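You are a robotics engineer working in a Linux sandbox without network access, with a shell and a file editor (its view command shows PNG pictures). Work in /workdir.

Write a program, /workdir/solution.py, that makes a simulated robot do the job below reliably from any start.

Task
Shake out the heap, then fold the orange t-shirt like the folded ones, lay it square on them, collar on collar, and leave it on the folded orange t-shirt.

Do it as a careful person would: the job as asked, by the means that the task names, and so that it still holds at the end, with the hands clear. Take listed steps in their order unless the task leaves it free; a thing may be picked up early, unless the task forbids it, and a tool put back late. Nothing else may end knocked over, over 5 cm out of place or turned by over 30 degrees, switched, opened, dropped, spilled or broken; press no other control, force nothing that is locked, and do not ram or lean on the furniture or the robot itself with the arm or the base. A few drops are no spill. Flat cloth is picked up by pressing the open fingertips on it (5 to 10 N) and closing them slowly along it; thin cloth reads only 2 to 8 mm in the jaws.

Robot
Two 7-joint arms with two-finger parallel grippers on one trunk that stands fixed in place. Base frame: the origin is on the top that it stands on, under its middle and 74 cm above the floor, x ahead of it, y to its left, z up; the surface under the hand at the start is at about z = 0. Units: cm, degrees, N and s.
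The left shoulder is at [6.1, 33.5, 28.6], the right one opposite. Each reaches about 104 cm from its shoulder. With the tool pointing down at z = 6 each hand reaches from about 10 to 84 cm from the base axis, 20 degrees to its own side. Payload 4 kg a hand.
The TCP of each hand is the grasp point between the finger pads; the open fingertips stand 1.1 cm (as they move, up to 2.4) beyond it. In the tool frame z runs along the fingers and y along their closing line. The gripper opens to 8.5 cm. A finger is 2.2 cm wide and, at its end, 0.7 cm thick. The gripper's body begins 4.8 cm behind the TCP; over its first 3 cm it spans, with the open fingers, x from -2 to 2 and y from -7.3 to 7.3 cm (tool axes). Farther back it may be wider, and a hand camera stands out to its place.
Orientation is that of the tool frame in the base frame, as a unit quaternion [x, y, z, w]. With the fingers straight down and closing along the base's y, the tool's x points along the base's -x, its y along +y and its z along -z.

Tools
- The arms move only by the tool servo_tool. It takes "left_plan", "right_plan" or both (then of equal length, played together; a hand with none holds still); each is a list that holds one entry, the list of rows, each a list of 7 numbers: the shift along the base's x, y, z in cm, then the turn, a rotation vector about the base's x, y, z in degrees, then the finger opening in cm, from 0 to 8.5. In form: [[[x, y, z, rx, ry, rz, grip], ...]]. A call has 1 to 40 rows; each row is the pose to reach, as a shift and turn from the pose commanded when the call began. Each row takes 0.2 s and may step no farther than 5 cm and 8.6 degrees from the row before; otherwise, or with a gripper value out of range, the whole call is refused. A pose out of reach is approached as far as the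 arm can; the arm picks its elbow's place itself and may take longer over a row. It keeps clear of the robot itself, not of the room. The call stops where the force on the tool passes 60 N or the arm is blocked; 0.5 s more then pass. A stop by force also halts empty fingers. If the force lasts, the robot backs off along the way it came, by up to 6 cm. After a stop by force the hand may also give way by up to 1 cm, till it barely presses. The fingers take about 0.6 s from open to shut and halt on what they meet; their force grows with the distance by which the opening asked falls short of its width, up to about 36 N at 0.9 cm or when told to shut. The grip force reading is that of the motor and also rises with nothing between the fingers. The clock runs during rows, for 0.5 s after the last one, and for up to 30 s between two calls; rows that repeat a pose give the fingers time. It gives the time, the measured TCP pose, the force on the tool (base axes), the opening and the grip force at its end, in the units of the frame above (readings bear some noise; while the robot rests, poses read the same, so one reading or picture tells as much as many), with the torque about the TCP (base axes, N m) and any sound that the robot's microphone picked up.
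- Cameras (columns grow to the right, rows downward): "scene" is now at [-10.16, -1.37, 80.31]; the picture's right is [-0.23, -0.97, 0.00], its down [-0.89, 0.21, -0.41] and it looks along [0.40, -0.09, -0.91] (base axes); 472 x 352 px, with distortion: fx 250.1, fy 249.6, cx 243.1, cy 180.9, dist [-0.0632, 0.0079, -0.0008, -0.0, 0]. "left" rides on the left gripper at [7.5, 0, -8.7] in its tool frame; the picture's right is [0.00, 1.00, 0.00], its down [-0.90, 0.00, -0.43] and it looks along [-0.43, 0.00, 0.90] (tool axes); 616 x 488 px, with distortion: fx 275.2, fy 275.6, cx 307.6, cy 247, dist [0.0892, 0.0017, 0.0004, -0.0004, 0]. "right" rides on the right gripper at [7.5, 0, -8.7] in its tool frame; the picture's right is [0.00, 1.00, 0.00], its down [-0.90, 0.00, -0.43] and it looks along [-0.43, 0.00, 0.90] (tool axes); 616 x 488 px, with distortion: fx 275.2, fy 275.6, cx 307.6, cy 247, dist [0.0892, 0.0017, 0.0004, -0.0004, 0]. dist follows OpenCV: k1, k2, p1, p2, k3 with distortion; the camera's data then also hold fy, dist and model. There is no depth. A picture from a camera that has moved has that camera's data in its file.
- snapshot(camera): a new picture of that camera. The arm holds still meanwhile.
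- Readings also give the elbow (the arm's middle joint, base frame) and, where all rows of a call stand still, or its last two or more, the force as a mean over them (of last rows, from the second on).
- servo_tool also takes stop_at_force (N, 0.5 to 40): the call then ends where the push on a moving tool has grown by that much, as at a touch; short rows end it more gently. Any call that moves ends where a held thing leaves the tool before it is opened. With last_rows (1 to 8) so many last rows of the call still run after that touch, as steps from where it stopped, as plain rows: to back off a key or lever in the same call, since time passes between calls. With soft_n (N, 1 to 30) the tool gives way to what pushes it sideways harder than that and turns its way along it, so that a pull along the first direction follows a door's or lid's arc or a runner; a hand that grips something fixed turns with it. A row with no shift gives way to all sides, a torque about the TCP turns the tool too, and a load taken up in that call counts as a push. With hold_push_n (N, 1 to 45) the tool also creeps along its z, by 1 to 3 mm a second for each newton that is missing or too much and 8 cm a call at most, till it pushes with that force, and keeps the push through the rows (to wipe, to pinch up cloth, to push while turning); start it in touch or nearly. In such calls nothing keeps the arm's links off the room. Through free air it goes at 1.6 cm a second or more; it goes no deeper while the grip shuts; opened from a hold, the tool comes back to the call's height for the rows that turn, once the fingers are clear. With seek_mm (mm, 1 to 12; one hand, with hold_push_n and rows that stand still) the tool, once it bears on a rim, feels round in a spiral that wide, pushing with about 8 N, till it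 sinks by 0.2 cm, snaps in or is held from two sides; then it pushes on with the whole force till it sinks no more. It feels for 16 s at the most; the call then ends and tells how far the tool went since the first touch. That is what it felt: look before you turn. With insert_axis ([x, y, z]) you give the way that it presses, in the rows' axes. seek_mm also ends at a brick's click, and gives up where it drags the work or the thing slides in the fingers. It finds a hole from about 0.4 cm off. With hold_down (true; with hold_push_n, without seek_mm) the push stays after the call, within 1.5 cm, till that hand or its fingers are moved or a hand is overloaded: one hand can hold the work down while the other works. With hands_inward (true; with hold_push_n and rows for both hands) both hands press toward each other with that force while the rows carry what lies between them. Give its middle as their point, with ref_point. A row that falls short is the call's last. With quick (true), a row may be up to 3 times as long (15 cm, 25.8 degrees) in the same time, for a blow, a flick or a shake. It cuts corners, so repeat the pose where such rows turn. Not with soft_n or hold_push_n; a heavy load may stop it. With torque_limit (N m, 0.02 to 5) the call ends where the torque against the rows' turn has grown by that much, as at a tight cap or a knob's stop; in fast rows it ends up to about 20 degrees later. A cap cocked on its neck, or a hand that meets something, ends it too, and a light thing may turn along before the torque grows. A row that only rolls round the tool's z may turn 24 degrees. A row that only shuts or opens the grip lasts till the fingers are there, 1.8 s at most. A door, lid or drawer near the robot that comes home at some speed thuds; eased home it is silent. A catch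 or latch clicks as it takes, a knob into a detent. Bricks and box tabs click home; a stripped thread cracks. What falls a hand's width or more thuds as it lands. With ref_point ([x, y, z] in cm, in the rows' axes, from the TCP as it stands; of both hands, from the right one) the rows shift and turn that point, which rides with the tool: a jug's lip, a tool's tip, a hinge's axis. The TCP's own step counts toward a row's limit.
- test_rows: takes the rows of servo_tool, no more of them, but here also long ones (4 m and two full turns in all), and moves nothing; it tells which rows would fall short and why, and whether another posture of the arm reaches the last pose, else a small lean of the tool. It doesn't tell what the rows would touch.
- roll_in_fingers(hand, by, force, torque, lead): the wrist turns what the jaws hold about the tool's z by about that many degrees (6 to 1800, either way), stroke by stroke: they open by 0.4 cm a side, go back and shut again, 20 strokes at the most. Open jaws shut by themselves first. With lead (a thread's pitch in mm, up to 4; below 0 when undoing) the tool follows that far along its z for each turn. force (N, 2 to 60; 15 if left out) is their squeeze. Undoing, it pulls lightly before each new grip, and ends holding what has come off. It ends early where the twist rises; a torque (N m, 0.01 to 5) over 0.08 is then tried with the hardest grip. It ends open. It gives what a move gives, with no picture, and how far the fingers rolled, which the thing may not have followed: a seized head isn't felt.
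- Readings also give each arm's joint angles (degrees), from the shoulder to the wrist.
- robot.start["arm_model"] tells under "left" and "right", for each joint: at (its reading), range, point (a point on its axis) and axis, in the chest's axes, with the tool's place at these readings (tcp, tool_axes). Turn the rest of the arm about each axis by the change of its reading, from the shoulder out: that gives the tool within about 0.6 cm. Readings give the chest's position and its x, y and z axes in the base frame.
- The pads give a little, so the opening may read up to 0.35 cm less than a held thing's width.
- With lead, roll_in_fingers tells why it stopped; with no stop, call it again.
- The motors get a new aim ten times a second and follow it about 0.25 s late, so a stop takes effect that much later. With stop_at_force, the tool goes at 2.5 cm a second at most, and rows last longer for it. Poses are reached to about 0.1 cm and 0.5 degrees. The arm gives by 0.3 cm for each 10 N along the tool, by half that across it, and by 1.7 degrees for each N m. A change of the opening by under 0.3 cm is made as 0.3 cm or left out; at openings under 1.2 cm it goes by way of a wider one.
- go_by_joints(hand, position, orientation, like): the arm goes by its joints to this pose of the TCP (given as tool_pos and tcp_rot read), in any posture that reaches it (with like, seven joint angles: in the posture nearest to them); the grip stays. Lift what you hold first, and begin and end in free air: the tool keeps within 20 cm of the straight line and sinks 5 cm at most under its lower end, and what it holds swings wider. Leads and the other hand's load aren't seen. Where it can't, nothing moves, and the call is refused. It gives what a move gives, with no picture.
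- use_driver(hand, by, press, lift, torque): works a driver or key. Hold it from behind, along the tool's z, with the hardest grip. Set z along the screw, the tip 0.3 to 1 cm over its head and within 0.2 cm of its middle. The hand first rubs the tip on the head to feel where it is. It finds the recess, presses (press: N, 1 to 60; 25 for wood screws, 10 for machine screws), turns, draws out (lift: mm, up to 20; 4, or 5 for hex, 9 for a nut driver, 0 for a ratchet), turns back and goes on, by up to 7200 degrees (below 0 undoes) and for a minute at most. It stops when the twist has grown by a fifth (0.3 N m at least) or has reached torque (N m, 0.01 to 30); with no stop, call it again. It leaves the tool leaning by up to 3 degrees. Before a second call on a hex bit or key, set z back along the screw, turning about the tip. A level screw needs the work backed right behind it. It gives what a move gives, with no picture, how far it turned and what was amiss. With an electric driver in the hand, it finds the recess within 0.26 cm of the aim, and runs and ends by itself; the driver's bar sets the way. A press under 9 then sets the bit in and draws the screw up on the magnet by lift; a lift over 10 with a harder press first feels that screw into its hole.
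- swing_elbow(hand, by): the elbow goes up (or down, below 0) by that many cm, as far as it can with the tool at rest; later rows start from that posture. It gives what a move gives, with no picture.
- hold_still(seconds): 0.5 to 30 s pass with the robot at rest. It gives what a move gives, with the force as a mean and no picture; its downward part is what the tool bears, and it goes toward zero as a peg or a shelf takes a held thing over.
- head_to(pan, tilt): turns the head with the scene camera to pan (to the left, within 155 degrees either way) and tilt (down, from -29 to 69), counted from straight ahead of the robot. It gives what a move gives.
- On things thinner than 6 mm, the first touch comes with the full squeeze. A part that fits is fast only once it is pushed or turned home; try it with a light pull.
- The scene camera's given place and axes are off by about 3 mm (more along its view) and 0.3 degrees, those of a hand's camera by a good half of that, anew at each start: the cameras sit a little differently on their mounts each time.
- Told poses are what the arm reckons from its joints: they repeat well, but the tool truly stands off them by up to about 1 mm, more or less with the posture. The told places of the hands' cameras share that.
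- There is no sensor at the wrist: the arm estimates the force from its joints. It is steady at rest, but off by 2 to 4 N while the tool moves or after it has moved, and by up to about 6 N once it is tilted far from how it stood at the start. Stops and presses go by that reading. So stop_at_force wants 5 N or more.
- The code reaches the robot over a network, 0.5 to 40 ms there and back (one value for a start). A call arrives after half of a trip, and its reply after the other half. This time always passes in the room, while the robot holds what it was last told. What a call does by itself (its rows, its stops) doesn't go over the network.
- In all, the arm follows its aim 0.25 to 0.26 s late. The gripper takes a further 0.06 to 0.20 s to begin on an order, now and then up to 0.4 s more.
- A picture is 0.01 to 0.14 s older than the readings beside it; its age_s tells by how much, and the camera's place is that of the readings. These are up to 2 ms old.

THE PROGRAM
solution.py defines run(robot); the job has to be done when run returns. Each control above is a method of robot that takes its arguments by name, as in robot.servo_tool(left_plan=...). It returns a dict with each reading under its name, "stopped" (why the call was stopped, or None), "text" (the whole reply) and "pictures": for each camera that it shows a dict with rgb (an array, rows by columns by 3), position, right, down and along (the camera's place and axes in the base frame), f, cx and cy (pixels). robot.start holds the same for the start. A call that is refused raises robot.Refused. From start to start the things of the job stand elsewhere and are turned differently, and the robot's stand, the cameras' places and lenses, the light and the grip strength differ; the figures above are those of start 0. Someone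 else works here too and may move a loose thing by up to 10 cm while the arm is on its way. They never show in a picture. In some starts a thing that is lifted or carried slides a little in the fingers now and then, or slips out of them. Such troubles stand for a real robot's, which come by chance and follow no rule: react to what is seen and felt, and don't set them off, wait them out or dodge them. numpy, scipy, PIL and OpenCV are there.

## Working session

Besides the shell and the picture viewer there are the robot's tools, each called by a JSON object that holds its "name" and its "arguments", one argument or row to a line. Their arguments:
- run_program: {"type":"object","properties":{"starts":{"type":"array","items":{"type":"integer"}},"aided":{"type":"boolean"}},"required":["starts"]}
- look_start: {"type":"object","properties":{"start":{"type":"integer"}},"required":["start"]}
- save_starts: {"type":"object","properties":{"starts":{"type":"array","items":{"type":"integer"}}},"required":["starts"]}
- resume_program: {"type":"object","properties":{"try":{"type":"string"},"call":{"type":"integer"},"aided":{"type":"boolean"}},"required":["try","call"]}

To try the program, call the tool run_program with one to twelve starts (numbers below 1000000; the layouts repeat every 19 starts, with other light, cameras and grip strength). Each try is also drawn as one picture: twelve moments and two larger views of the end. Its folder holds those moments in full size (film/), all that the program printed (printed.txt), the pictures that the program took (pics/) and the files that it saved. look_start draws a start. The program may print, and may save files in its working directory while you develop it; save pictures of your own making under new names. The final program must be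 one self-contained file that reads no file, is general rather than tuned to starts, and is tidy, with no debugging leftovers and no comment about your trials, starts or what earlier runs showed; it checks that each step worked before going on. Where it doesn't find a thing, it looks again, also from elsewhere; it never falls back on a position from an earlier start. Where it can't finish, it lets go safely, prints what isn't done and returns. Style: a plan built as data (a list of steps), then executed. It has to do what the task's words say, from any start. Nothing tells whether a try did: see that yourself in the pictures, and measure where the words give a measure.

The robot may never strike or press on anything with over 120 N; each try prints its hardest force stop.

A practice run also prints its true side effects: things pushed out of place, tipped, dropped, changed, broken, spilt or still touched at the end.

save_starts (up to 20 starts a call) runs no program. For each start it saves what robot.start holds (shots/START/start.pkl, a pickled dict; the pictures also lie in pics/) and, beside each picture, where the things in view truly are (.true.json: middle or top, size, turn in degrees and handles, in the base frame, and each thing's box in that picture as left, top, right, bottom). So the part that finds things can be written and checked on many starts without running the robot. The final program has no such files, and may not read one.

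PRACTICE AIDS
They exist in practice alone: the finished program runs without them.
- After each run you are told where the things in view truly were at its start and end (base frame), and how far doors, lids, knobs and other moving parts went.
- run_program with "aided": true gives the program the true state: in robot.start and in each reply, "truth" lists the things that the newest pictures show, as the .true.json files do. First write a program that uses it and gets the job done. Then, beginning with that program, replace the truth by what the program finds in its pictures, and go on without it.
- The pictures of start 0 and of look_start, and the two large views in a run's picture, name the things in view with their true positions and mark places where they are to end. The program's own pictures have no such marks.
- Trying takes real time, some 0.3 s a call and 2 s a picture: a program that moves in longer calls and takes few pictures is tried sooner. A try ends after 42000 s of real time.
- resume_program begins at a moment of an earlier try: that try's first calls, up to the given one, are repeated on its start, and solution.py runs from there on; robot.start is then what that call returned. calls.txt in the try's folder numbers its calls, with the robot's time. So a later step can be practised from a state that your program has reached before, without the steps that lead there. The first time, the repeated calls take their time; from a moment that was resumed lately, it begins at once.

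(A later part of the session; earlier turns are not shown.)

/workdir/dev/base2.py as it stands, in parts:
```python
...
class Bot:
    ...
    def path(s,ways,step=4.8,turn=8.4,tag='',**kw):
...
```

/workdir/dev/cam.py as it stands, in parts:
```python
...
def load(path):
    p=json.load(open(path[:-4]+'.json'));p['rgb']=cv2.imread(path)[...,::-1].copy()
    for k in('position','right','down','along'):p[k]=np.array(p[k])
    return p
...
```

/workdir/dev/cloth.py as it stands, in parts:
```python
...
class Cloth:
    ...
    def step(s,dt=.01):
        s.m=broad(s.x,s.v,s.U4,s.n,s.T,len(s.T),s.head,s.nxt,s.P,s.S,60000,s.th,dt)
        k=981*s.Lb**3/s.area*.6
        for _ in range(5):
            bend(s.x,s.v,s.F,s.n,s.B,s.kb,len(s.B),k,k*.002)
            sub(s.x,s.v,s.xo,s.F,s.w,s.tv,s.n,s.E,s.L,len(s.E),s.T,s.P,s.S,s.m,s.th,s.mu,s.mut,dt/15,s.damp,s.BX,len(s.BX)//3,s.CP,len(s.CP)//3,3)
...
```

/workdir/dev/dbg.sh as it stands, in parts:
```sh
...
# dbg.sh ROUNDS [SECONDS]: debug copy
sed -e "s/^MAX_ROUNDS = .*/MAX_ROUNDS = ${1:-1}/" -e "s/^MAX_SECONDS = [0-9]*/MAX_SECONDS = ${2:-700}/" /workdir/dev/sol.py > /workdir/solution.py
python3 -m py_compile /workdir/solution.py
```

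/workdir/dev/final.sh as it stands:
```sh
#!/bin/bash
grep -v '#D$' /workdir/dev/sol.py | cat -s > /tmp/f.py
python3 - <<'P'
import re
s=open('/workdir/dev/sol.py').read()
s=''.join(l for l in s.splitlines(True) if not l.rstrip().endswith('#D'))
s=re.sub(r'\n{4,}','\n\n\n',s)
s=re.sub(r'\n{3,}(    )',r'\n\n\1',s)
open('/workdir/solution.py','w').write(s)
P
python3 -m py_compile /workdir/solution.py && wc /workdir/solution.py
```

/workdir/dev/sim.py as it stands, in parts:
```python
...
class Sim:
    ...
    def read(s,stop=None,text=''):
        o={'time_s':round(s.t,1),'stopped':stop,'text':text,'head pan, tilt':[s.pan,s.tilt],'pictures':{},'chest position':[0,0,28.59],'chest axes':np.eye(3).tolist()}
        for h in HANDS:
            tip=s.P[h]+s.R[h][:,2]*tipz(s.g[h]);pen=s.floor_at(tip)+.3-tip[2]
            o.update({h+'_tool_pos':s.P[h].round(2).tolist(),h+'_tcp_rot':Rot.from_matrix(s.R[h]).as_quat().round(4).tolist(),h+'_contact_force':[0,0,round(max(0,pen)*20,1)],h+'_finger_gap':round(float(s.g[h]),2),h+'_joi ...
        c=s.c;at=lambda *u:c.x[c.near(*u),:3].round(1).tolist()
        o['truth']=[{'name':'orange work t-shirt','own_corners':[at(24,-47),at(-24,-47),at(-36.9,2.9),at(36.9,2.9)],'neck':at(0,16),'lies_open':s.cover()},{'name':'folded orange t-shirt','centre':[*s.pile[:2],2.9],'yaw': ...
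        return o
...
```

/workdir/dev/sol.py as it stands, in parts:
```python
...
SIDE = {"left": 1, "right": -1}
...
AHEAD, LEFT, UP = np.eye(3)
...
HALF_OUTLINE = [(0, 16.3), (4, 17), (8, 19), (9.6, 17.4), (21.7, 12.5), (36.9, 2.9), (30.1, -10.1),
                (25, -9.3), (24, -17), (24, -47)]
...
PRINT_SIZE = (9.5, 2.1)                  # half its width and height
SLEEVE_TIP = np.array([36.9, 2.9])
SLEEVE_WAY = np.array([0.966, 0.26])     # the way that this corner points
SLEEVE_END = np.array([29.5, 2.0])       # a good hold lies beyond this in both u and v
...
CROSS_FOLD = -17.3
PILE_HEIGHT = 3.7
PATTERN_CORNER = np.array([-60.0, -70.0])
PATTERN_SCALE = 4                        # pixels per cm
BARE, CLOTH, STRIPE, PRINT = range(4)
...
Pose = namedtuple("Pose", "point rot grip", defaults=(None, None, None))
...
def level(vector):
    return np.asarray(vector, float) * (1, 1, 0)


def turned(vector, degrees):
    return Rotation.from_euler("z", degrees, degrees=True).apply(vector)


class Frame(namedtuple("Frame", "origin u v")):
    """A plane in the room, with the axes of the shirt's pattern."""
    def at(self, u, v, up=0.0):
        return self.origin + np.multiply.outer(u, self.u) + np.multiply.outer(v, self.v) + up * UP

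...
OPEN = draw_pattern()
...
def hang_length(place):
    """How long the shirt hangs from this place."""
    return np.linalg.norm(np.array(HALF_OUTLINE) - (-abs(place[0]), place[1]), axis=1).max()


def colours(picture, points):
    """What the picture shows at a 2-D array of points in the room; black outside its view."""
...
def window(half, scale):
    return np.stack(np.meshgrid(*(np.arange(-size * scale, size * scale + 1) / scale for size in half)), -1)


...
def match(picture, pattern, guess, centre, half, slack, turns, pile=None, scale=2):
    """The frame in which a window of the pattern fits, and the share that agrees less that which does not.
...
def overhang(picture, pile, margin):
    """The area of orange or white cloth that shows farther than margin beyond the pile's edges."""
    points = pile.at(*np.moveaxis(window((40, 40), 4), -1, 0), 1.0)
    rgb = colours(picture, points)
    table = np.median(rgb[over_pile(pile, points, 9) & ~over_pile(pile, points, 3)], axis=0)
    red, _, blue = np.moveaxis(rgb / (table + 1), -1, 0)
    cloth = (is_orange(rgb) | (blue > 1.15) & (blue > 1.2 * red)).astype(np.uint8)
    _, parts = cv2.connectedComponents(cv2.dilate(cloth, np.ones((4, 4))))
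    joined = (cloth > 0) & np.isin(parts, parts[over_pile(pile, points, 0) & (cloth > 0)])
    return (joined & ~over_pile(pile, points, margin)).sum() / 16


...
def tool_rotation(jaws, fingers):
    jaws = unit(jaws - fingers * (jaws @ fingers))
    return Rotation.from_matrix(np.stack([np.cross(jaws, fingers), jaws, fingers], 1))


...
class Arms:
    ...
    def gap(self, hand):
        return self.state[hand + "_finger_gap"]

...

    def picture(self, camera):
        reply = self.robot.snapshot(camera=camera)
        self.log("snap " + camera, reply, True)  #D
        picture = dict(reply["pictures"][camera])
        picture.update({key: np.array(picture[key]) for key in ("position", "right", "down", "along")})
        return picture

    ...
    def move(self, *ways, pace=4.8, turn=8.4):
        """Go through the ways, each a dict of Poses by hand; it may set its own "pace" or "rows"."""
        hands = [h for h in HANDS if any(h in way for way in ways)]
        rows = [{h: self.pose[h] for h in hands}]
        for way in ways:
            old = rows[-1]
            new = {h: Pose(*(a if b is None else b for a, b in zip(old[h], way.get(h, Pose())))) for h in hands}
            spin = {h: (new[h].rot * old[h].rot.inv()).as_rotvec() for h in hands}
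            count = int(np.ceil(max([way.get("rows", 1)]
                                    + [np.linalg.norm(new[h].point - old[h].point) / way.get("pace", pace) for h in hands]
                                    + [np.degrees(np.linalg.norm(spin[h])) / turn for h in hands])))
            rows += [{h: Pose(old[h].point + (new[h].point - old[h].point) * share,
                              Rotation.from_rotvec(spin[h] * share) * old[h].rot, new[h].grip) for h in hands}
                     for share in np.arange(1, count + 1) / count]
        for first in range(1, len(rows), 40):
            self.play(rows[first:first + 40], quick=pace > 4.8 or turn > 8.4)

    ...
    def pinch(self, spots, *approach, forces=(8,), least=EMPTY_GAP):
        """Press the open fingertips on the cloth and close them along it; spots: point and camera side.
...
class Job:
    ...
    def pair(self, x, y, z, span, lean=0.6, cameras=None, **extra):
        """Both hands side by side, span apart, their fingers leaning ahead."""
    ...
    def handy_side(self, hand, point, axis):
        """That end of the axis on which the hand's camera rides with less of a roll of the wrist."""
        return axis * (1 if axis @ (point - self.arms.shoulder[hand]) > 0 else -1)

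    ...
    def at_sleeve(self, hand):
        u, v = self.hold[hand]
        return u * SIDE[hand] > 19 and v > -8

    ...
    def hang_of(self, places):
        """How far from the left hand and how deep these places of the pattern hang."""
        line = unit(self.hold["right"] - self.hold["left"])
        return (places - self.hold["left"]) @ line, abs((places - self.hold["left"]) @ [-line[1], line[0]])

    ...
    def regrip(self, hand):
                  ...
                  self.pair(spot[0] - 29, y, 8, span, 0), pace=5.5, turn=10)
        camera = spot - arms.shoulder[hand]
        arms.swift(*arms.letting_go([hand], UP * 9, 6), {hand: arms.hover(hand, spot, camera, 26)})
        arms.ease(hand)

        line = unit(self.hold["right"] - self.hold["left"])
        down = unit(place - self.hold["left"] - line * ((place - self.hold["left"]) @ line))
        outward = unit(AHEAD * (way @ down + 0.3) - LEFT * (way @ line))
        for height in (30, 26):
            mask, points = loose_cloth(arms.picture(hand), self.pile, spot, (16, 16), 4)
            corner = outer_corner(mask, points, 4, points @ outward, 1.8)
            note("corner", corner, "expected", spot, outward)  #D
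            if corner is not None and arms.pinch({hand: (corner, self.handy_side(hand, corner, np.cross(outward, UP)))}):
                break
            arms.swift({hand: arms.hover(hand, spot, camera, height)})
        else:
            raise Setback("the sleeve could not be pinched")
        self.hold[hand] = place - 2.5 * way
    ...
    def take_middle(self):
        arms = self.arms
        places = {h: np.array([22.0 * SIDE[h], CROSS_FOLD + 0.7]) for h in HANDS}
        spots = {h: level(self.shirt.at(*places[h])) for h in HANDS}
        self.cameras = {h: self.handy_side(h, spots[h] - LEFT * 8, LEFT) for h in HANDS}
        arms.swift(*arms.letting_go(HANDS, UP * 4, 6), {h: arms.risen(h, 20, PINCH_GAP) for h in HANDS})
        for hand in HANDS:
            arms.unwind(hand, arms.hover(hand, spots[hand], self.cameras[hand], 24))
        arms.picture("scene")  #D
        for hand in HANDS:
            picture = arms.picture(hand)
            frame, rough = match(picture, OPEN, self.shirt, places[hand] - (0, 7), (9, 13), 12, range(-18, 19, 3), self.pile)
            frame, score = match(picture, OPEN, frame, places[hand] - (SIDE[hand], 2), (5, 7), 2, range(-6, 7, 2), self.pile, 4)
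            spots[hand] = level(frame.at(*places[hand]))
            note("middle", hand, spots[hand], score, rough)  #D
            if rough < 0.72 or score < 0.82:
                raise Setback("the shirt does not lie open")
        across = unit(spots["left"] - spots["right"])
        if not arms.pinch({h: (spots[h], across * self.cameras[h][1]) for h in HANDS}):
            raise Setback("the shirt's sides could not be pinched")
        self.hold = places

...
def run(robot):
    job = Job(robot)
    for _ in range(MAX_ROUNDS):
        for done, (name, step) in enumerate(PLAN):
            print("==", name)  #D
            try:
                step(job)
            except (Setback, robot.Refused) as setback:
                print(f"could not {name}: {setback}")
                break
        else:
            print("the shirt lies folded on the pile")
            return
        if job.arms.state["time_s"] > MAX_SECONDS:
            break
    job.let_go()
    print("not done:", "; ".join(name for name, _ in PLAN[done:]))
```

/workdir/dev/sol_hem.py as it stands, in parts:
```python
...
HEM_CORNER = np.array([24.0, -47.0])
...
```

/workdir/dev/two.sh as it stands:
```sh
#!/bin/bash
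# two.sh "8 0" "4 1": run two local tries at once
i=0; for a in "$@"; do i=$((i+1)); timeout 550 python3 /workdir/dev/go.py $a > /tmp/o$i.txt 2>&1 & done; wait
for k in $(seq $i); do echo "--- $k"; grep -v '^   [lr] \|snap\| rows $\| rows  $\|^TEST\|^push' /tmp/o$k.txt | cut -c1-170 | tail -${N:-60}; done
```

View /workdir/pics/a.png

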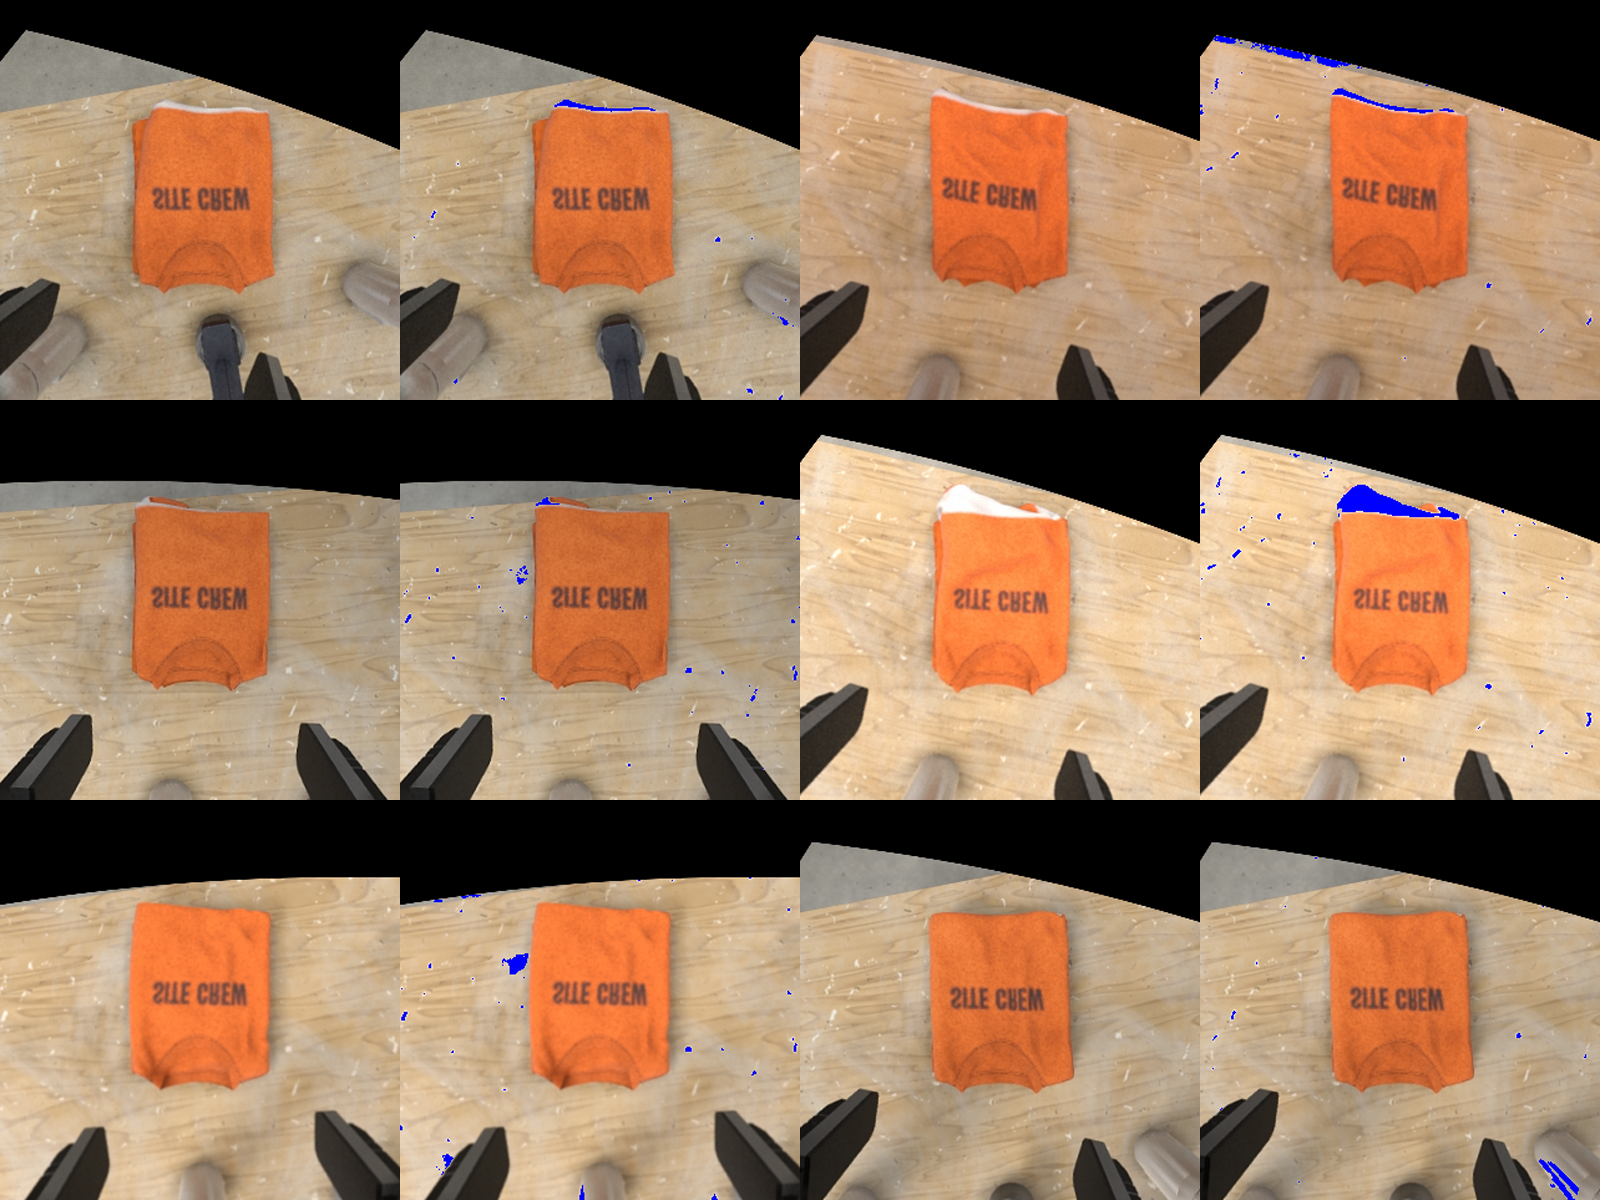

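```bash
cd /workdir; python3 - <<'E'
s=open('dev/sol.py').read()
s=s.replace("""    points = pile.at(*np.moveaxis(window((40, 40), 4), -1, 0), 1.0)
    rgb = colours(picture, points)
    table""","""    points = pile.at(*np.moveaxis(window((40, 40), 4), -1, 0), FOLD_HEIGHT)
    rgb = colours(picture, points)
    table""")
s=s.replace("(blue > 1.15) & (blue > 1.2 * red)","(blue > 1.35) & (blue > 1.2 * red)")
s=s.replace("PILE_HEIGHT = 3.7\n","PILE_HEIGHT = 3.7\nFOLD_HEIGHT = 3.0                        # how high a fresh fold stands over the pile\n")
open('dev/sol.py','w').write(s)
E
cat > dev/t_chk.py <<'E'
import sys,glob,re,json;sys.path.insert(0,'/workdir/dev')
import cam,sol,numpy as np,cv2
from sol import *
for run in "011_start14 012_start23 013_start20 013_start35 016_start19 016_start30 017_start25 017_start49 018_start49 021_start26 022_start27 022_start28".split():
    fs=[f for f in sorted(glob.glob(f'/workdir/runs/{run}/pics/*.png')) if 'scene' not in f and '/000_' not in f]
    txt=open(f'/workdir/runs/{run}/printed.txt').read()
    m=re.findall(r'^pile \[(.*?)\] (\S+)',txt,re.M)
    o=np.array(eval(m[1][0]));a=float(m[1][1]);pile=Frame(o,turned(LEFT,a),turned(-AHEAD,a))
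    p=cam.load(fs[-1])
    print(run,[float(overhang(p,pile,m)) for m in(1,1.5,2,2.5)])
E
python3 dev/t_chk.py; N=26 dev/two.sh "8 0" "4 1"
```

```text
011_start14 [0.0, 0.0, 0.0, 0.0]
012_start23 [0.0, 0.0, 0.0, 0.0]
013_start20 [0.0, 0.0, 0.0, 0.0]
013_start35 [2.0625, 0.375, 0.0, 0.0]
016_start19 [0.0, 0.0, 0.0, 0.0]
016_start30 [13.75, 9.6875, 6.5, 4.0]
017_start25 [6.5625, 3.9375, 1.25, 0.0]
017_start49 [26.5625, 20.3125, 15.0625, 10.625]
018_start49 [0.0, 0.0, 0.0, 0.0]
021_start26 [0.0, 0.0, 0.0, 0.0]
022_start27 [2.125, 0.0, 0.0, 0.0]
022_start28 [0.0, 0.0, 0.0, 0.0]
--- 1
23.7 left grips 52 at [(-8, -24), (-8, -16), (-4, -24), (-4, -20), (-4, -16), (0, -36), (0, -32), (0, -28), (0, -24), (0, -20), (0, -16), (0, -12), (4
36.6 right grips 7 at [(-36, 0), (-36, 4), (-32, 4), (-32, 8)]
51.8 left grips 6 at [(20, -48), (20, -44), (24, -48), (24, -44)]
64.9 left grips 7 at [(32, -4), (36, 0)]
81.0 left grips 2 at [(24, -44)]
94.4 left grips 7 at [(32, 0), (36, 0), (36, 4)]
123.0 left grips 5 at [(20, -16), (24, -16)]
123.0 right grips 4 at [(-24, -16), (-20, -16)]
147.9 left grips 9 at [(12, -40), (12, 8), (16, -40), (16, 8)]
147.9 right grips 8 at [(12, -20), (16, -20), (16, -12)]
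150.1 left grips 8 at [(12, -40), (12, 8), (16, -40), (16, 8)]
174.5 left grips 12 at [(12, 12), (12, 16), (16, -44), (16, 12), (16, 16), (20, 12)]
195.6 right grips 12 at [(-36, 0), (-36, 4), (-32, -4), (-32, 0)]
209.0 left grips 3 at [(24, -44), (24, -40)]
223.5 left grips 7 at [(32, 0), (32, 4), (36, 0), (36, 4)]
238.5 left grips 1 at [(24, -40)]
254.1 left grips 5 at [(32, 0), (32, 4), (36, 0), (36, 4)]
269.5 right grips 1 at [(-16, -48)]
283.4 right grips 9 at [(-32, -4), (-28, -8), (-28, -4)]
298.4 right grips 4 at [(-24, -48), (-24, -44), (-20, -44)]
312.0 left grips 6 at [(32, 4), (36, 0), (36, 4)]
324.7 right grips 8 at [(-36, 0), (-36, 4), (-32, -4), (-32, 0)]
351.9 left grips 5 at [(20, -16), (24, -16)]
351.9 right grips 3 at [(-24, -16), (-20, -16)]
376.7 left grips 10 at [(12, -44), (12, -40), (12, 8), (16, -44), (16, -40), (16, 8)]
376.7 right grips 9 at [(12, -20), (12, -16), (16, -24), (16, -20), (16, -16), (16, -12)]
--- 2
[146s sim 126.6] joints  
middle left [38.98, 72.72, 0.0] 0.93 0.89
middle right [42.53, 30.85, 0.0] 0.9 0.83
== lay it down doubled
== take it along one side
[157s sim 146.2] joints  
[157s sim 152.9] joints  
pile [43.76, 9.16, 3.7] -2.8 0.82 0.28
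doubled [39.69, -26.2, 0.6] [-0.0, 1.0, 0.0] expected [37.7, -26.53, 0.3] 0.92 print [-0.0, -0.25] [-0.03, 1.0, 0.0] 0.22 0.99
== fold it onto the pile
== check it
[177s sim 176.9] joints  
check [-0.75, 0.24] [0.04, 1.0, 0.0] [0.06, 1.0, 0.0] 0.23 1.19 [np.float64(0.0), np.float64(0.0), np.float64(0.0), np.float64(0.0)]
the shirt lies folded on the pile
RESULT along -13.6..16.4 (+-18.2) across -15.1..13.6 (+-13.8) top 7.0 neck -6.8,-4.3,5.0 t 177 active 124
25.0 left grips 55 at [(-8, -24), (-8, -16), (-4, -40), (-4, -36), (-4, -28), (-4, -24), (-4, -20), (-4, -16), (0, -36), (0, -32), (0, -28), (0, -24),
40.4 right grips 8 at [(-36, 0), (-32, 4), (-32, 8)]
55.8 left grips 5 at [(20, -44), (24, -48), (24, -44)]
70.2 left grips 7 at [(32, -4), (32, 0), (36, 0)]
86.6 left grips 4 at [(20, -44), (24, -48), (24, -44)]
101.4 left grips 7 at [(32, -4), (32, 0), (36, 0), (36, 4)]
129.3 left grips 5 at [(20, -16), (24, -16)]
129.3 right grips 5 at [(-24, -16), (-20, -16), (-20, -12)]
157.9 left grips 10 at [(12, -20), (12, -16), (12, -12), (16, -20), (16, -16), (16, -12)]
157.9 right grips 9 at [(12, -40), (12, 4), (12, 8), (16, -40), (16, 4), (16, 8)]
160.1 left grips 11 at [(12, -20), (12, -16), (12, -12), (16, -20), (16, -16), (16, -12)]
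```

```bash
cd /workdir; grep -n "could not\|^check\|^doubled\|^middle\|==" /tmp/o1.txt | cut -c1-200; grep -n "push" /tmp/o1.txt | sed -n 1,30p | cut -c1-200
```

```text
1:== free the hands
8:== find the pile
16:== take the shirt by its edge
41:== take it by both sleeves
200:== shake it out
205:== lay it open
209:== take it by its middle
221:middle left [42.5, 36.8, 0.0] 0.93 0.87
223:middle right [45.04, -3.84, 0.0] 0.93 0.89
231:== lay it down doubled
235:== take it along one side
249:doubled [39.44, -2.56, 0.6] [-0.04, 1.0, 0.0] expected [37.7, -2.35, 0.3] 0.91 print [-0.04, 0.5] [0.02, 1.0, 0.0] 0.22 1.59
271:== fold it onto the pile
283:== check it
292:check [-1.74, 0.18] [-0.07, 1.0, 0.0] [-0.17, 0.98, 0.0] 0.22 3.87 [np.float64(0.0), np.float64(0.0), np.float64(0.0), np.float64(0.0)]
293:could not check it: the shirt does not lie square on the pile
294:== free the hands
301:== find the pile
302:== take the shirt by its edge
325:== take it by both sleeves
657:== shake it out
662:== lay it open
666:== take it by its middle
678:middle left [39.91, 36.84, 0.0] 0.94 0.9
680:middle right [33.85, -5.34, 0.0] 0.89 0.82
688:== lay it down doubled
692:== take it along one side
706:doubled [39.42, -2.88, 0.6] [-0.02, 1.0, 0.0] expected [37.7, -2.35, 0.3] 0.92 print [-0.02, 0.5] [0.05, 1.0, 0.0] 0.22 2.1
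721:== fold it onto the pile
733:== check it
742:check [-1.72, 0.59] [-0.12, 0.99, 0.0] [-0.17, 0.98, 0.0] 0.23 2.93 [np.float64(0.0), np.float64(0.0), np.float64(0.0), np.float64(0.0)]
33:push {'left': np.float64(3.3)} {'left': 0.06}
37:push {'left': np.float64(7.0)} {'left': np.float64(0.248)}
119:push {'left': np.float64(7.2)} {'left': 0.06}
183:push {'left': np.float64(7.1)} {'left': 0.06}
227:push {'left': np.float64(7.1), 'right': np.float64(7.1)} {'left': 0.06, 'right': 0.06}
256:push {'left': np.float64(8.7), 'right': np.float64(8.7)} {'left': 0.24, 'right': 0.24}
260:push {'left': np.float64(12.9), 'right': np.float64(12.9)} {'left': np.float64(0.452), 'right': np.float64(0.452)}
267:push {'left': np.float64(12.9)} {'left': np.float64(0.452), 'right': np.float64(0.452)}
309:push {'left': 0} {'left': 0.06}
313:push {'left': 0} {'left': np.float64(0.36)}
317:push {'left': 0} {'left': np.float64(0.6599999999999999)}
321:push {'left': np.float64(5.2)} {'left': np.float64(0.96)}
415:push {'left': np.float64(7.2)} {'left': 0.06}
485:push {'left': np.float64(7.1)} {'left': 0.06}
550:push {'right': np.float64(7.1)} {'right': 0.06}
640:push {'right': np.float64(7.3)} {'right': 0.06}
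684:push {'left': np.float64(7.1), 'right': np.float64(7.1)} {'left': 0.06, 'right': 0.06}
713:push {'left': np.float64(8.7), 'right': np.float64(8.7)} {'left': 0.24, 'right': 0.24}
717:push {'left': np.float64(12.9), 'right': np.float64(12.9)} {'left': np.float64(0.452), 'right': np.float64(0.452)}
```

```bash
cd /workdir; cp dev/sol.py dev/old/sol_023.py; dev/final.sh; ls runs/022_start28; head -20 runs/022_start28/calls.txt | cut -c1-250; python3 -m pyflakes solution.py 2>&1 | head; grep -n "refusal\|time\b\|note(" solution.py; cat runs/022_start28/pics/010_*.json 2>/dev/null | head -c 600; awk 'length>120' solution.py | wc -l
```

```text
  993  6224 50573 /workdir/solution.py
calls.txt
film
film.png
pics
printed.txt
solution.py
1 8.7 s go_by_joints
2 15.4 s go_by_joints
3 16.8 s head_to
4 16.8 s snapshot
5 16.9 s test_rows
6 18.9 s servo_tool
7 19.0 s snapshot
8 20.3 s head_to
9 20.4 s snapshot
10 20.4 s snapshot
11 20.5 s snapshot
12 20.5 s test_rows
13 23.1 s servo_tool
14 23.2 s snapshot
15 23.3 s test_rows
16 25.0 s servo_tool
17 25.1 s snapshot
18 25.2 s test_rows
19 27.3 s servo_tool
20 27.3 s test_rows
python3.13: No module named pyflakes
53:MAX_SECONDS = 700                        # no new round is begun after this time
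504:        except self.robot.Refused as refusal:
9
```

```bash
cd /workdir; awk 'length>120 {print NR": "$0}' solution.py
```

```text
257:     return middle, np.linalg.norm(points - middle, axis=2) - 25 * cv2.GaussianBlur(bulk.astype(np.float32), (0, 0), 5 * scale)
425:         return Pose(point, tool_rotation(np.cross(turned(easy, np.clip(roll, -most_roll, most_roll)), UP), fingers), grip)
454:                                     + [np.linalg.norm(new[h].point - old[h].point) / way.get("pace", pace) for h in hands]
782:             _, depths = self.hang_of(np.array([place, place * (-1, 1), HALF_OUTLINE[-1], np.multiply(HALF_OUTLINE[-1], (-1, 1))]))
795:         arms.move(self.pair(spot[0] + 24, y, depth + 13, span, 1.2, pace=6.5), self.pair(spot[0] + 7, y, depth + 1, span, 0.8),
808:             if corner is not None and arms.pinch({hand: (corner, self.handy_side(hand, corner, np.cross(outward, UP)))}):
834:                 outermost = max(self.hold, key=lambda h: hang_length(self.hold[h]) + 20 * self.at_sleeve(h), default=newest)
862:             frame, rough = match(picture, OPEN, self.shirt, places[hand] - (0, 7), (9, 13), 12, range(-18, 19, 3), self.pile)
863:             frame, score = match(picture, OPEN, frame, places[hand] - (SIDE[hand], 2), (5, 7), 2, range(-6, 7, 2), self.pile, 4)
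```

```bash
cd /workdir; python3 - <<'E'
s=open('dev/sol.py').read()
def rep(a,b):
    global s
    assert s.count(a)==1,a
    s=s.replace(a,b)
rep("""    return middle, np.linalg.norm(points - middle, axis=2) - 25 * cv2.GaussianBlur(bulk.astype(np.float32), (0, 0), 5 * scale)
""","""    stoutness = cv2.GaussianBlur(bulk.astype(np.float32), (0, 0), 5 * scale)
    return middle, np.linalg.norm(points - middle, axis=2) - 25 * stoutness
""")
rep("""        return Pose(point, tool_rotation(np.cross(turned(easy, np.clip(roll, -most_roll, most_roll)), UP), fingers), grip)
""","""        facing = turned(easy, np.clip(roll, -most_roll, most_roll))
        return Pose(point, tool_rotation(np.cross(facing, UP), fingers), grip)
""")
rep("""            count = int(np.ceil(max([way.get("rows", 1)]
                                    + [np.linalg.norm(new[h].point - old[h].point) / way.get("pace", pace) for h in hands]
                                    + [np.degrees(np.linalg.norm(spin[h])) / turn for h in hands])))
""","""            length = max(np.linalg.norm(new[h].point - old[h].point) for h in hands)
            angle = max(np.degrees(np.linalg.norm(spin[h])) for h in hands)
            count = int(np.ceil(max(way.get("rows", 1), length / way.get("pace", pace), angle / turn)))
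""")
rep("""            _, depths = self.hang_of(np.array([place, place * (-1, 1), HALF_OUTLINE[-1], np.multiply(HALF_OUTLINE[-1], (-1, 1))]))
""","""            _, depths = self.hang_of(np.array([place, place * (-1, 1), HEM_CORNER, HEM_CORNER * (-1, 1)]))
""")
rep("""SLEEVE_TIP = np.array([36.9, 2.9])
""","""HEM_CORNER = np.array(HALF_OUTLINE[-1])
SLEEVE_TIP = np.array([36.9, 2.9])
""")
rep("""        arms.move(self.pair(spot[0] + 24, y, depth + 13, span, 1.2, pace=6.5), self.pair(spot[0] + 7, y, depth + 1, span, 0.8),
""","""        arms.move(self.pair(spot[0] + 24, y, depth + 13, span, 1.2, pace=6.5),
                  self.pair(spot[0] + 7, y, depth + 1, span, 0.8),
""")
rep("""            if corner is not None and arms.pinch({hand: (corner, self.handy_side(hand, corner, np.cross(outward, UP)))}):
""","""            if corner is not None and arms.pinch({hand: (corner, self.handy_side(hand, corner, across))}):
""")
rep("""        for height in (30, 26):
""","""        across = np.cross(outward, UP)
        for height in (30, 26):
""")
rep("""                outermost = max(self.hold, key=lambda h: hang_length(self.hold[h]) + 20 * self.at_sleeve(h), default=newest)
""","""                merits = {h: hang_length(place) + 20 * self.at_sleeve(h) for h, place in self.hold.items()}
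                outermost = max(merits, key=merits.get, default=newest)
""")
rep("""            picture = arms.picture(hand)
            frame, rough = match(picture, OPEN, self.shirt, places[hand] - (0, 7), (9, 13), 12, range(-18, 19, 3), self.pile)
            frame, score = match(picture, OPEN, frame, places[hand] - (SIDE[hand], 2), (5, 7), 2, range(-6, 7, 2), self.pile, 4)
            spots[hand] = level(frame.at(*places[hand]))
""","""            picture, place = arms.picture(hand), places[hand]
            frame, rough = match(picture, OPEN, self.shirt, place - (0, 7), (9, 13), 12, range(-18, 19, 3), self.pile)
            frame, score = match(picture, OPEN, frame, place - (SIDE[hand], 2), (5, 7), 2, range(-6, 7, 2), self.pile, 4)
            spots[hand] = level(frame.at(*place))
""")
rep("""        except self.robot.Refused as refusal:
            print("REFUSED", refusal)  #D
""","""        except self.robot.Refused:
            print("REFUSED")  #D
""")
rep("""            print("==", name)  #D
            try:
                step(job)
            except (Setback, robot.Refused) as setback:
                print(f"could not {name}: {setback}")
                break
""","""            print(f"{job.arms.status()}: {name}")
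            try:
                step(job)
            except (Setback, robot.Refused) as setback:
                print(f"{job.arms.status()}: could not {name}: {setback}")
                break
""")
rep("""    def picture(self, camera):
""","""    def status(self):
        return f"{self.state['time_s']:.0f} s, jaws at {self.gap('left'):.2f} and {self.gap('right'):.2f} cm"

    def picture(self, camera):
""")
open('dev/sol.py','w').write(s)
E
dev/final.sh; awk 'length>121' solution.py | wc -l; N=14 dev/two.sh "3 0" "2 1" | cut -c1-150; grep -h "jaws at\|RESULT\|Error\|^check" /tmp/o1.txt /tmp/o2.txt | cut -c1-150
```

```text
 1003  6262 50913 /workdir/solution.py
0
--- 1
check [-1.73, 0.56] [0.07, 1.0, 0.0] [0.04, 1.0, 0.0] 0.22 2.55 [np.float64(0.0), np.float64(0.0), np.float64(0.0), np.float64(0.0)]
the shirt lies folded on the pile
RESULT along -16.1..16.9 (+-18.2) across -14.6..13.4 (+-13.8) top 6.0 neck -15.5,-2.0,3.5 t 167 active 115
23.1 left grips 54 at [(-8, -24), (-8, -16), (-4, -28), (-4, -24), (-4, -20), (-4, -16), (-4, -12), (0, -36), (0, -32), (0, -28), (0, -24), (0, -20), 
36.1 right grips 9 at [(-36, 0), (-36, 4), (-32, 4)]
52.6 left grips 3 at [(20, -48), (20, -44), (24, -48)]
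65.6 left grips 8 at [(32, -4), (32, 0), (36, 0)]
81.4 left grips 5 at [(20, -48), (20, -44), (24, -48), (24, -44)]
94.5 left grips 7 at [(32, 0), (36, 0), (36, 4)]
124.1 left grips 4 at [(20, -16), (24, -16)]
124.1 right grips 5 at [(-24, -16), (-20, -16)]
148.9 left grips 11 at [(12, -44), (12, 8), (16, -44), (16, -40), (16, 8)]
148.9 right grips 6 at [(12, -20), (16, -20), (16, -12)]
151.1 left grips 12 at [(12, -44), (12, 8), (16, -44), (16, -40), (16, 8)]
--- 2
149.6 left short (1, 5.1, [175, -102, 96, 89, 60, 3, -138])
150.5 left short (1, 5.0, [175, -102, 96, 89, 58, 3, -135])
174.2 left grips 4 at [(24, -44)]
188.8 left grips 9 at [(32, -4), (32, 0), (36, 0)]
203.9 left grips 7 at [(20, -48), (20, -44), (24, -48), (24, -44)]
225.5 left grips 8 at [(32, -4), (32, 0), (36, 0), (36, 4)]
239.7 left grips 12 at [(16, -48), (16, -44), (20, -48), (20, -44), (24, -36)]
252.6 right grips 1 at [(-36, 0)]
267.8 left grips 6 at [(32, 0), (32, 4), (36, 0), (36, 4)]
294.9 left grips 4 at [(20, -16), (24, -16)]
294.9 right grips 5 at [(-24, -16), (-20, -16)]
323.4 left grips 13 at [(12, -44), (12, -40), (12, 4), (12, 8), (16, -48), (16, -44), (16, -40), (16, 4), (16, 8), (20, -44)]
323.4 right grips 10 at [(12, -20), (12, -16), (12, -12), (16, -20), (16, -16), (16, -12)]
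325.6 left grips 16 at [(12, -44), (12, -40), (12, 8), (16, -48), (16, -44), (16, -40), (16, 4), (16, 8), (20, -44)]
0 s, jaws at 8.50 and 8.50 cm: free the hands
14 s, jaws at 8.50 and 8.50 cm: find the pile
16 s, jaws at 8.50 and 8.50 cm: take the shirt by its edge
24 s, jaws at 0.65 and 8.50 cm: take it by both sleeves
101 s, jaws at 0.65 and 0.25 cm: shake it out
105 s, jaws at 0.65 and 0.25 cm: lay it open
110 s, jaws at 0.65 and 0.25 cm: take it by its middle
125 s, jaws at 0.25 and 0.25 cm: lay it down doubled
131 s, jaws at 0.25 and 0.25 cm: take it along one side
152 s, jaws at 0.65 and 0.65 cm: fold it onto the pile
163 s, jaws at 4.00 and 4.00 cm: check it
check [-1.73, 0.56] [0.07, 1.0, 0.0] [0.04, 1.0, 0.0] 0.22 2.55 [np.float64(0.0), np.float64(0.0), np.float64(0.0), np.float64(0.0)]
RESULT along -16.1..16.9 (+-18.2) across -14.6..13.4 (+-13.8) top 6.0 neck -15.5,-2.0,3.5 t 167 active 115
0 s, jaws at 8.50 and 8.50 cm: free the hands
14 s, jaws at 8.50 and 8.50 cm: find the pile
17 s, jaws at 8.50 and 8.50 cm: take the shirt by its edge
25 s, jaws at 0.65 and 8.50 cm: take it by both sleeves
151 s, jaws at 0.25 and 0.25 cm: could not take it by both sleeves: a hand did not get to its place
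151 s, jaws at 0.25 and 0.25 cm: free the hands
167 s, jaws at 8.50 and 0.25 cm: find the pile
167 s, jaws at 8.50 and 0.25 cm: take the shirt by its edge
167 s, jaws at 8.50 and 0.25 cm: take it by both sleeves
274 s, jaws at 0.25 and 0.25 cm: shake it out
277 s, jaws at 0.25 and 0.25 cm: lay it open
283 s, jaws at 0.25 and 0.25 cm: take it by its middle
296 s, jaws at 0.25 and 0.25 cm: lay it down doubled
304 s, jaws at 0.25 and 0.25 cm: take it along one side
326 s, jaws at 0.65 and 0.65 cm: fold it onto the pile
337 s, jaws at 4.00 and 4.00 cm: check it
check [-0.74, 0.51] [0.2, 0.98, 0.0] [0.19, 0.98, 0.0] 0.23 1.29 [np.float64(0.0), np.float64(0.0), np.float64(0.0), np.float64(0.0)]
RESULT along -16.4..17.5 (+-18.2) across -15.2..14.1 (+-13.8) top 5.9 neck -15.3,-1.6,3.7 t 342 active 290
```

```bash
cd /workdir; cp dev/sol.py dev/old/sol_023.py
```

```text
(no output)
```

{"name": "run_program", "arguments": {
  "starts": [22,21]
}}

```text
start 22: the program ran to its end; ended at 143 s after 63 calls; force stops 0; side effects: none; picture: runs/023_start22/film.png
truly, at the start (base frame, cm): pile top [36.6, -28.1, 3.5], turned 87.0 degrees; orange work t-shirt middle [29.0, 29.3, 4.4], its own corners (two of the hem, then the upper outer ends) [[29.9, 38.7, 0.4], [30.7, 27.9, 0.2], [17.8, 39.6, 1.2], [36.1, 34.9, 0.1]], the middle of its top edge [23.8, 19.0, 0.4], 12% lying open; folded orange t-shirt middle [36.9, -28.2, 2.9], turned 88.0 degrees; folded orange t-shirt middle [36.4, -28.3, 0.9], turned 86.0 degrees
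truly, at the end (base frame, cm): pile top [36.6, -28.1, 3.5], turned 87.0 degrees; orange work t-shirt middle [37.9, -28.6, 5.0], its own corners (two of the hem, then the upper outer ends) [[22.1, -32.9, 4.1], [24.2, -25.8, 4.2], [35.1, -35.1, 4.9], [33.2, -22.4, 4.0]], the middle of its top edge [20.2, -28.2, 4.1], 27% lying open
0 s, jaws at 8.53 and 8.53 cm: free the hands
14 s, jaws at 8.53 and 8.53 cm: find the pile
17 s, jaws at 8.53 and 8.53 cm: take the shirt by its edge
30 s, jaws at 0.51 and 8.53 cm: take it by both sleeves
63 s, jaws at 0.27 and 0.32 cm: shake it out
67 s, jaws at 0.27 and 0.32 cm: lay it open
72 s, jaws at 0.27 and 0.32 cm: take it by its middle
94 s, jaws at 0.41 and 0.76 cm: lay it down doubled
102 s, jaws at 0.41 and 0.32 cm: take it along one side
126 s, jaws at 0.68 and 0.57 cm: fold it onto the pile
139 s, jaws at 4.00 and 4.00 cm: check it
the shirt lies folded on the pile

start 21: the program ran to its end; ended at 152 s after 64 calls; force stops 0; side effects: none; picture: runs/023_start21/film.png
truly, at the start (base frame, cm): pile top [38.2, 2.3, 3.5], turned 77.0 degrees; orange work t-shirt middle [31.6, 65.1, 4.4], its own corners (two of the hem, then the upper outer ends) [[27.2, 73.3, 0.4], [33.8, 64.8, 0.2], [16.7, 67.3, 1.2], [34.4, 73.7, 0.1]], the middle of its top edge [33.1, 53.7, 0.4], 12% lying open; folded orange t-shirt middle [38.5, 2.2, 2.9], turned 79.0 degrees; folded orange t-shirt middle [38.1, 1.7, 0.9], turned 76.0 degrees
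truly, at the end (base frame, cm): pile top [38.2, 2.3, 3.5], turned 77.0 degrees; orange work t-shirt middle [39.8, 2.5, 5.3], its own corners (two of the hem, then the upper outer ends) [[26.4, 0.6, 4.0], [27.8, 7.7, 4.1], [36.3, -2.6, 6.0], [38.7, 8.0, 4.0]], the middle of its top edge [22.5, 4.7, 4.1], 26% lying open
0 s, jaws at 8.53 and 8.53 cm: free the hands
16 s, jaws at 8.53 and 8.53 cm: find the pile
19 s, jaws at 8.53 and 8.53 cm: take the shirt by its edge
29 s, jaws at 0.32 and 8.53 cm: take it by both sleeves
66 s, jaws at 0.32 and 0.27 cm: shake it out
70 s, jaws at 0.32 and 0.27 cm: lay it open
76 s, jaws at 0.32 and 0.32 cm: take it by its middle
95 s, jaws at 0.40 and 0.48 cm: lay it down doubled
104 s, jaws at 0.36 and 0.44 cm: take it along one side
132 s, jaws at 0.76 and 0.80 cm: fold it onto the pile
146 s, jaws at 3.97 and 4.03 cm: check it
the shirt lies folded on the pile
```

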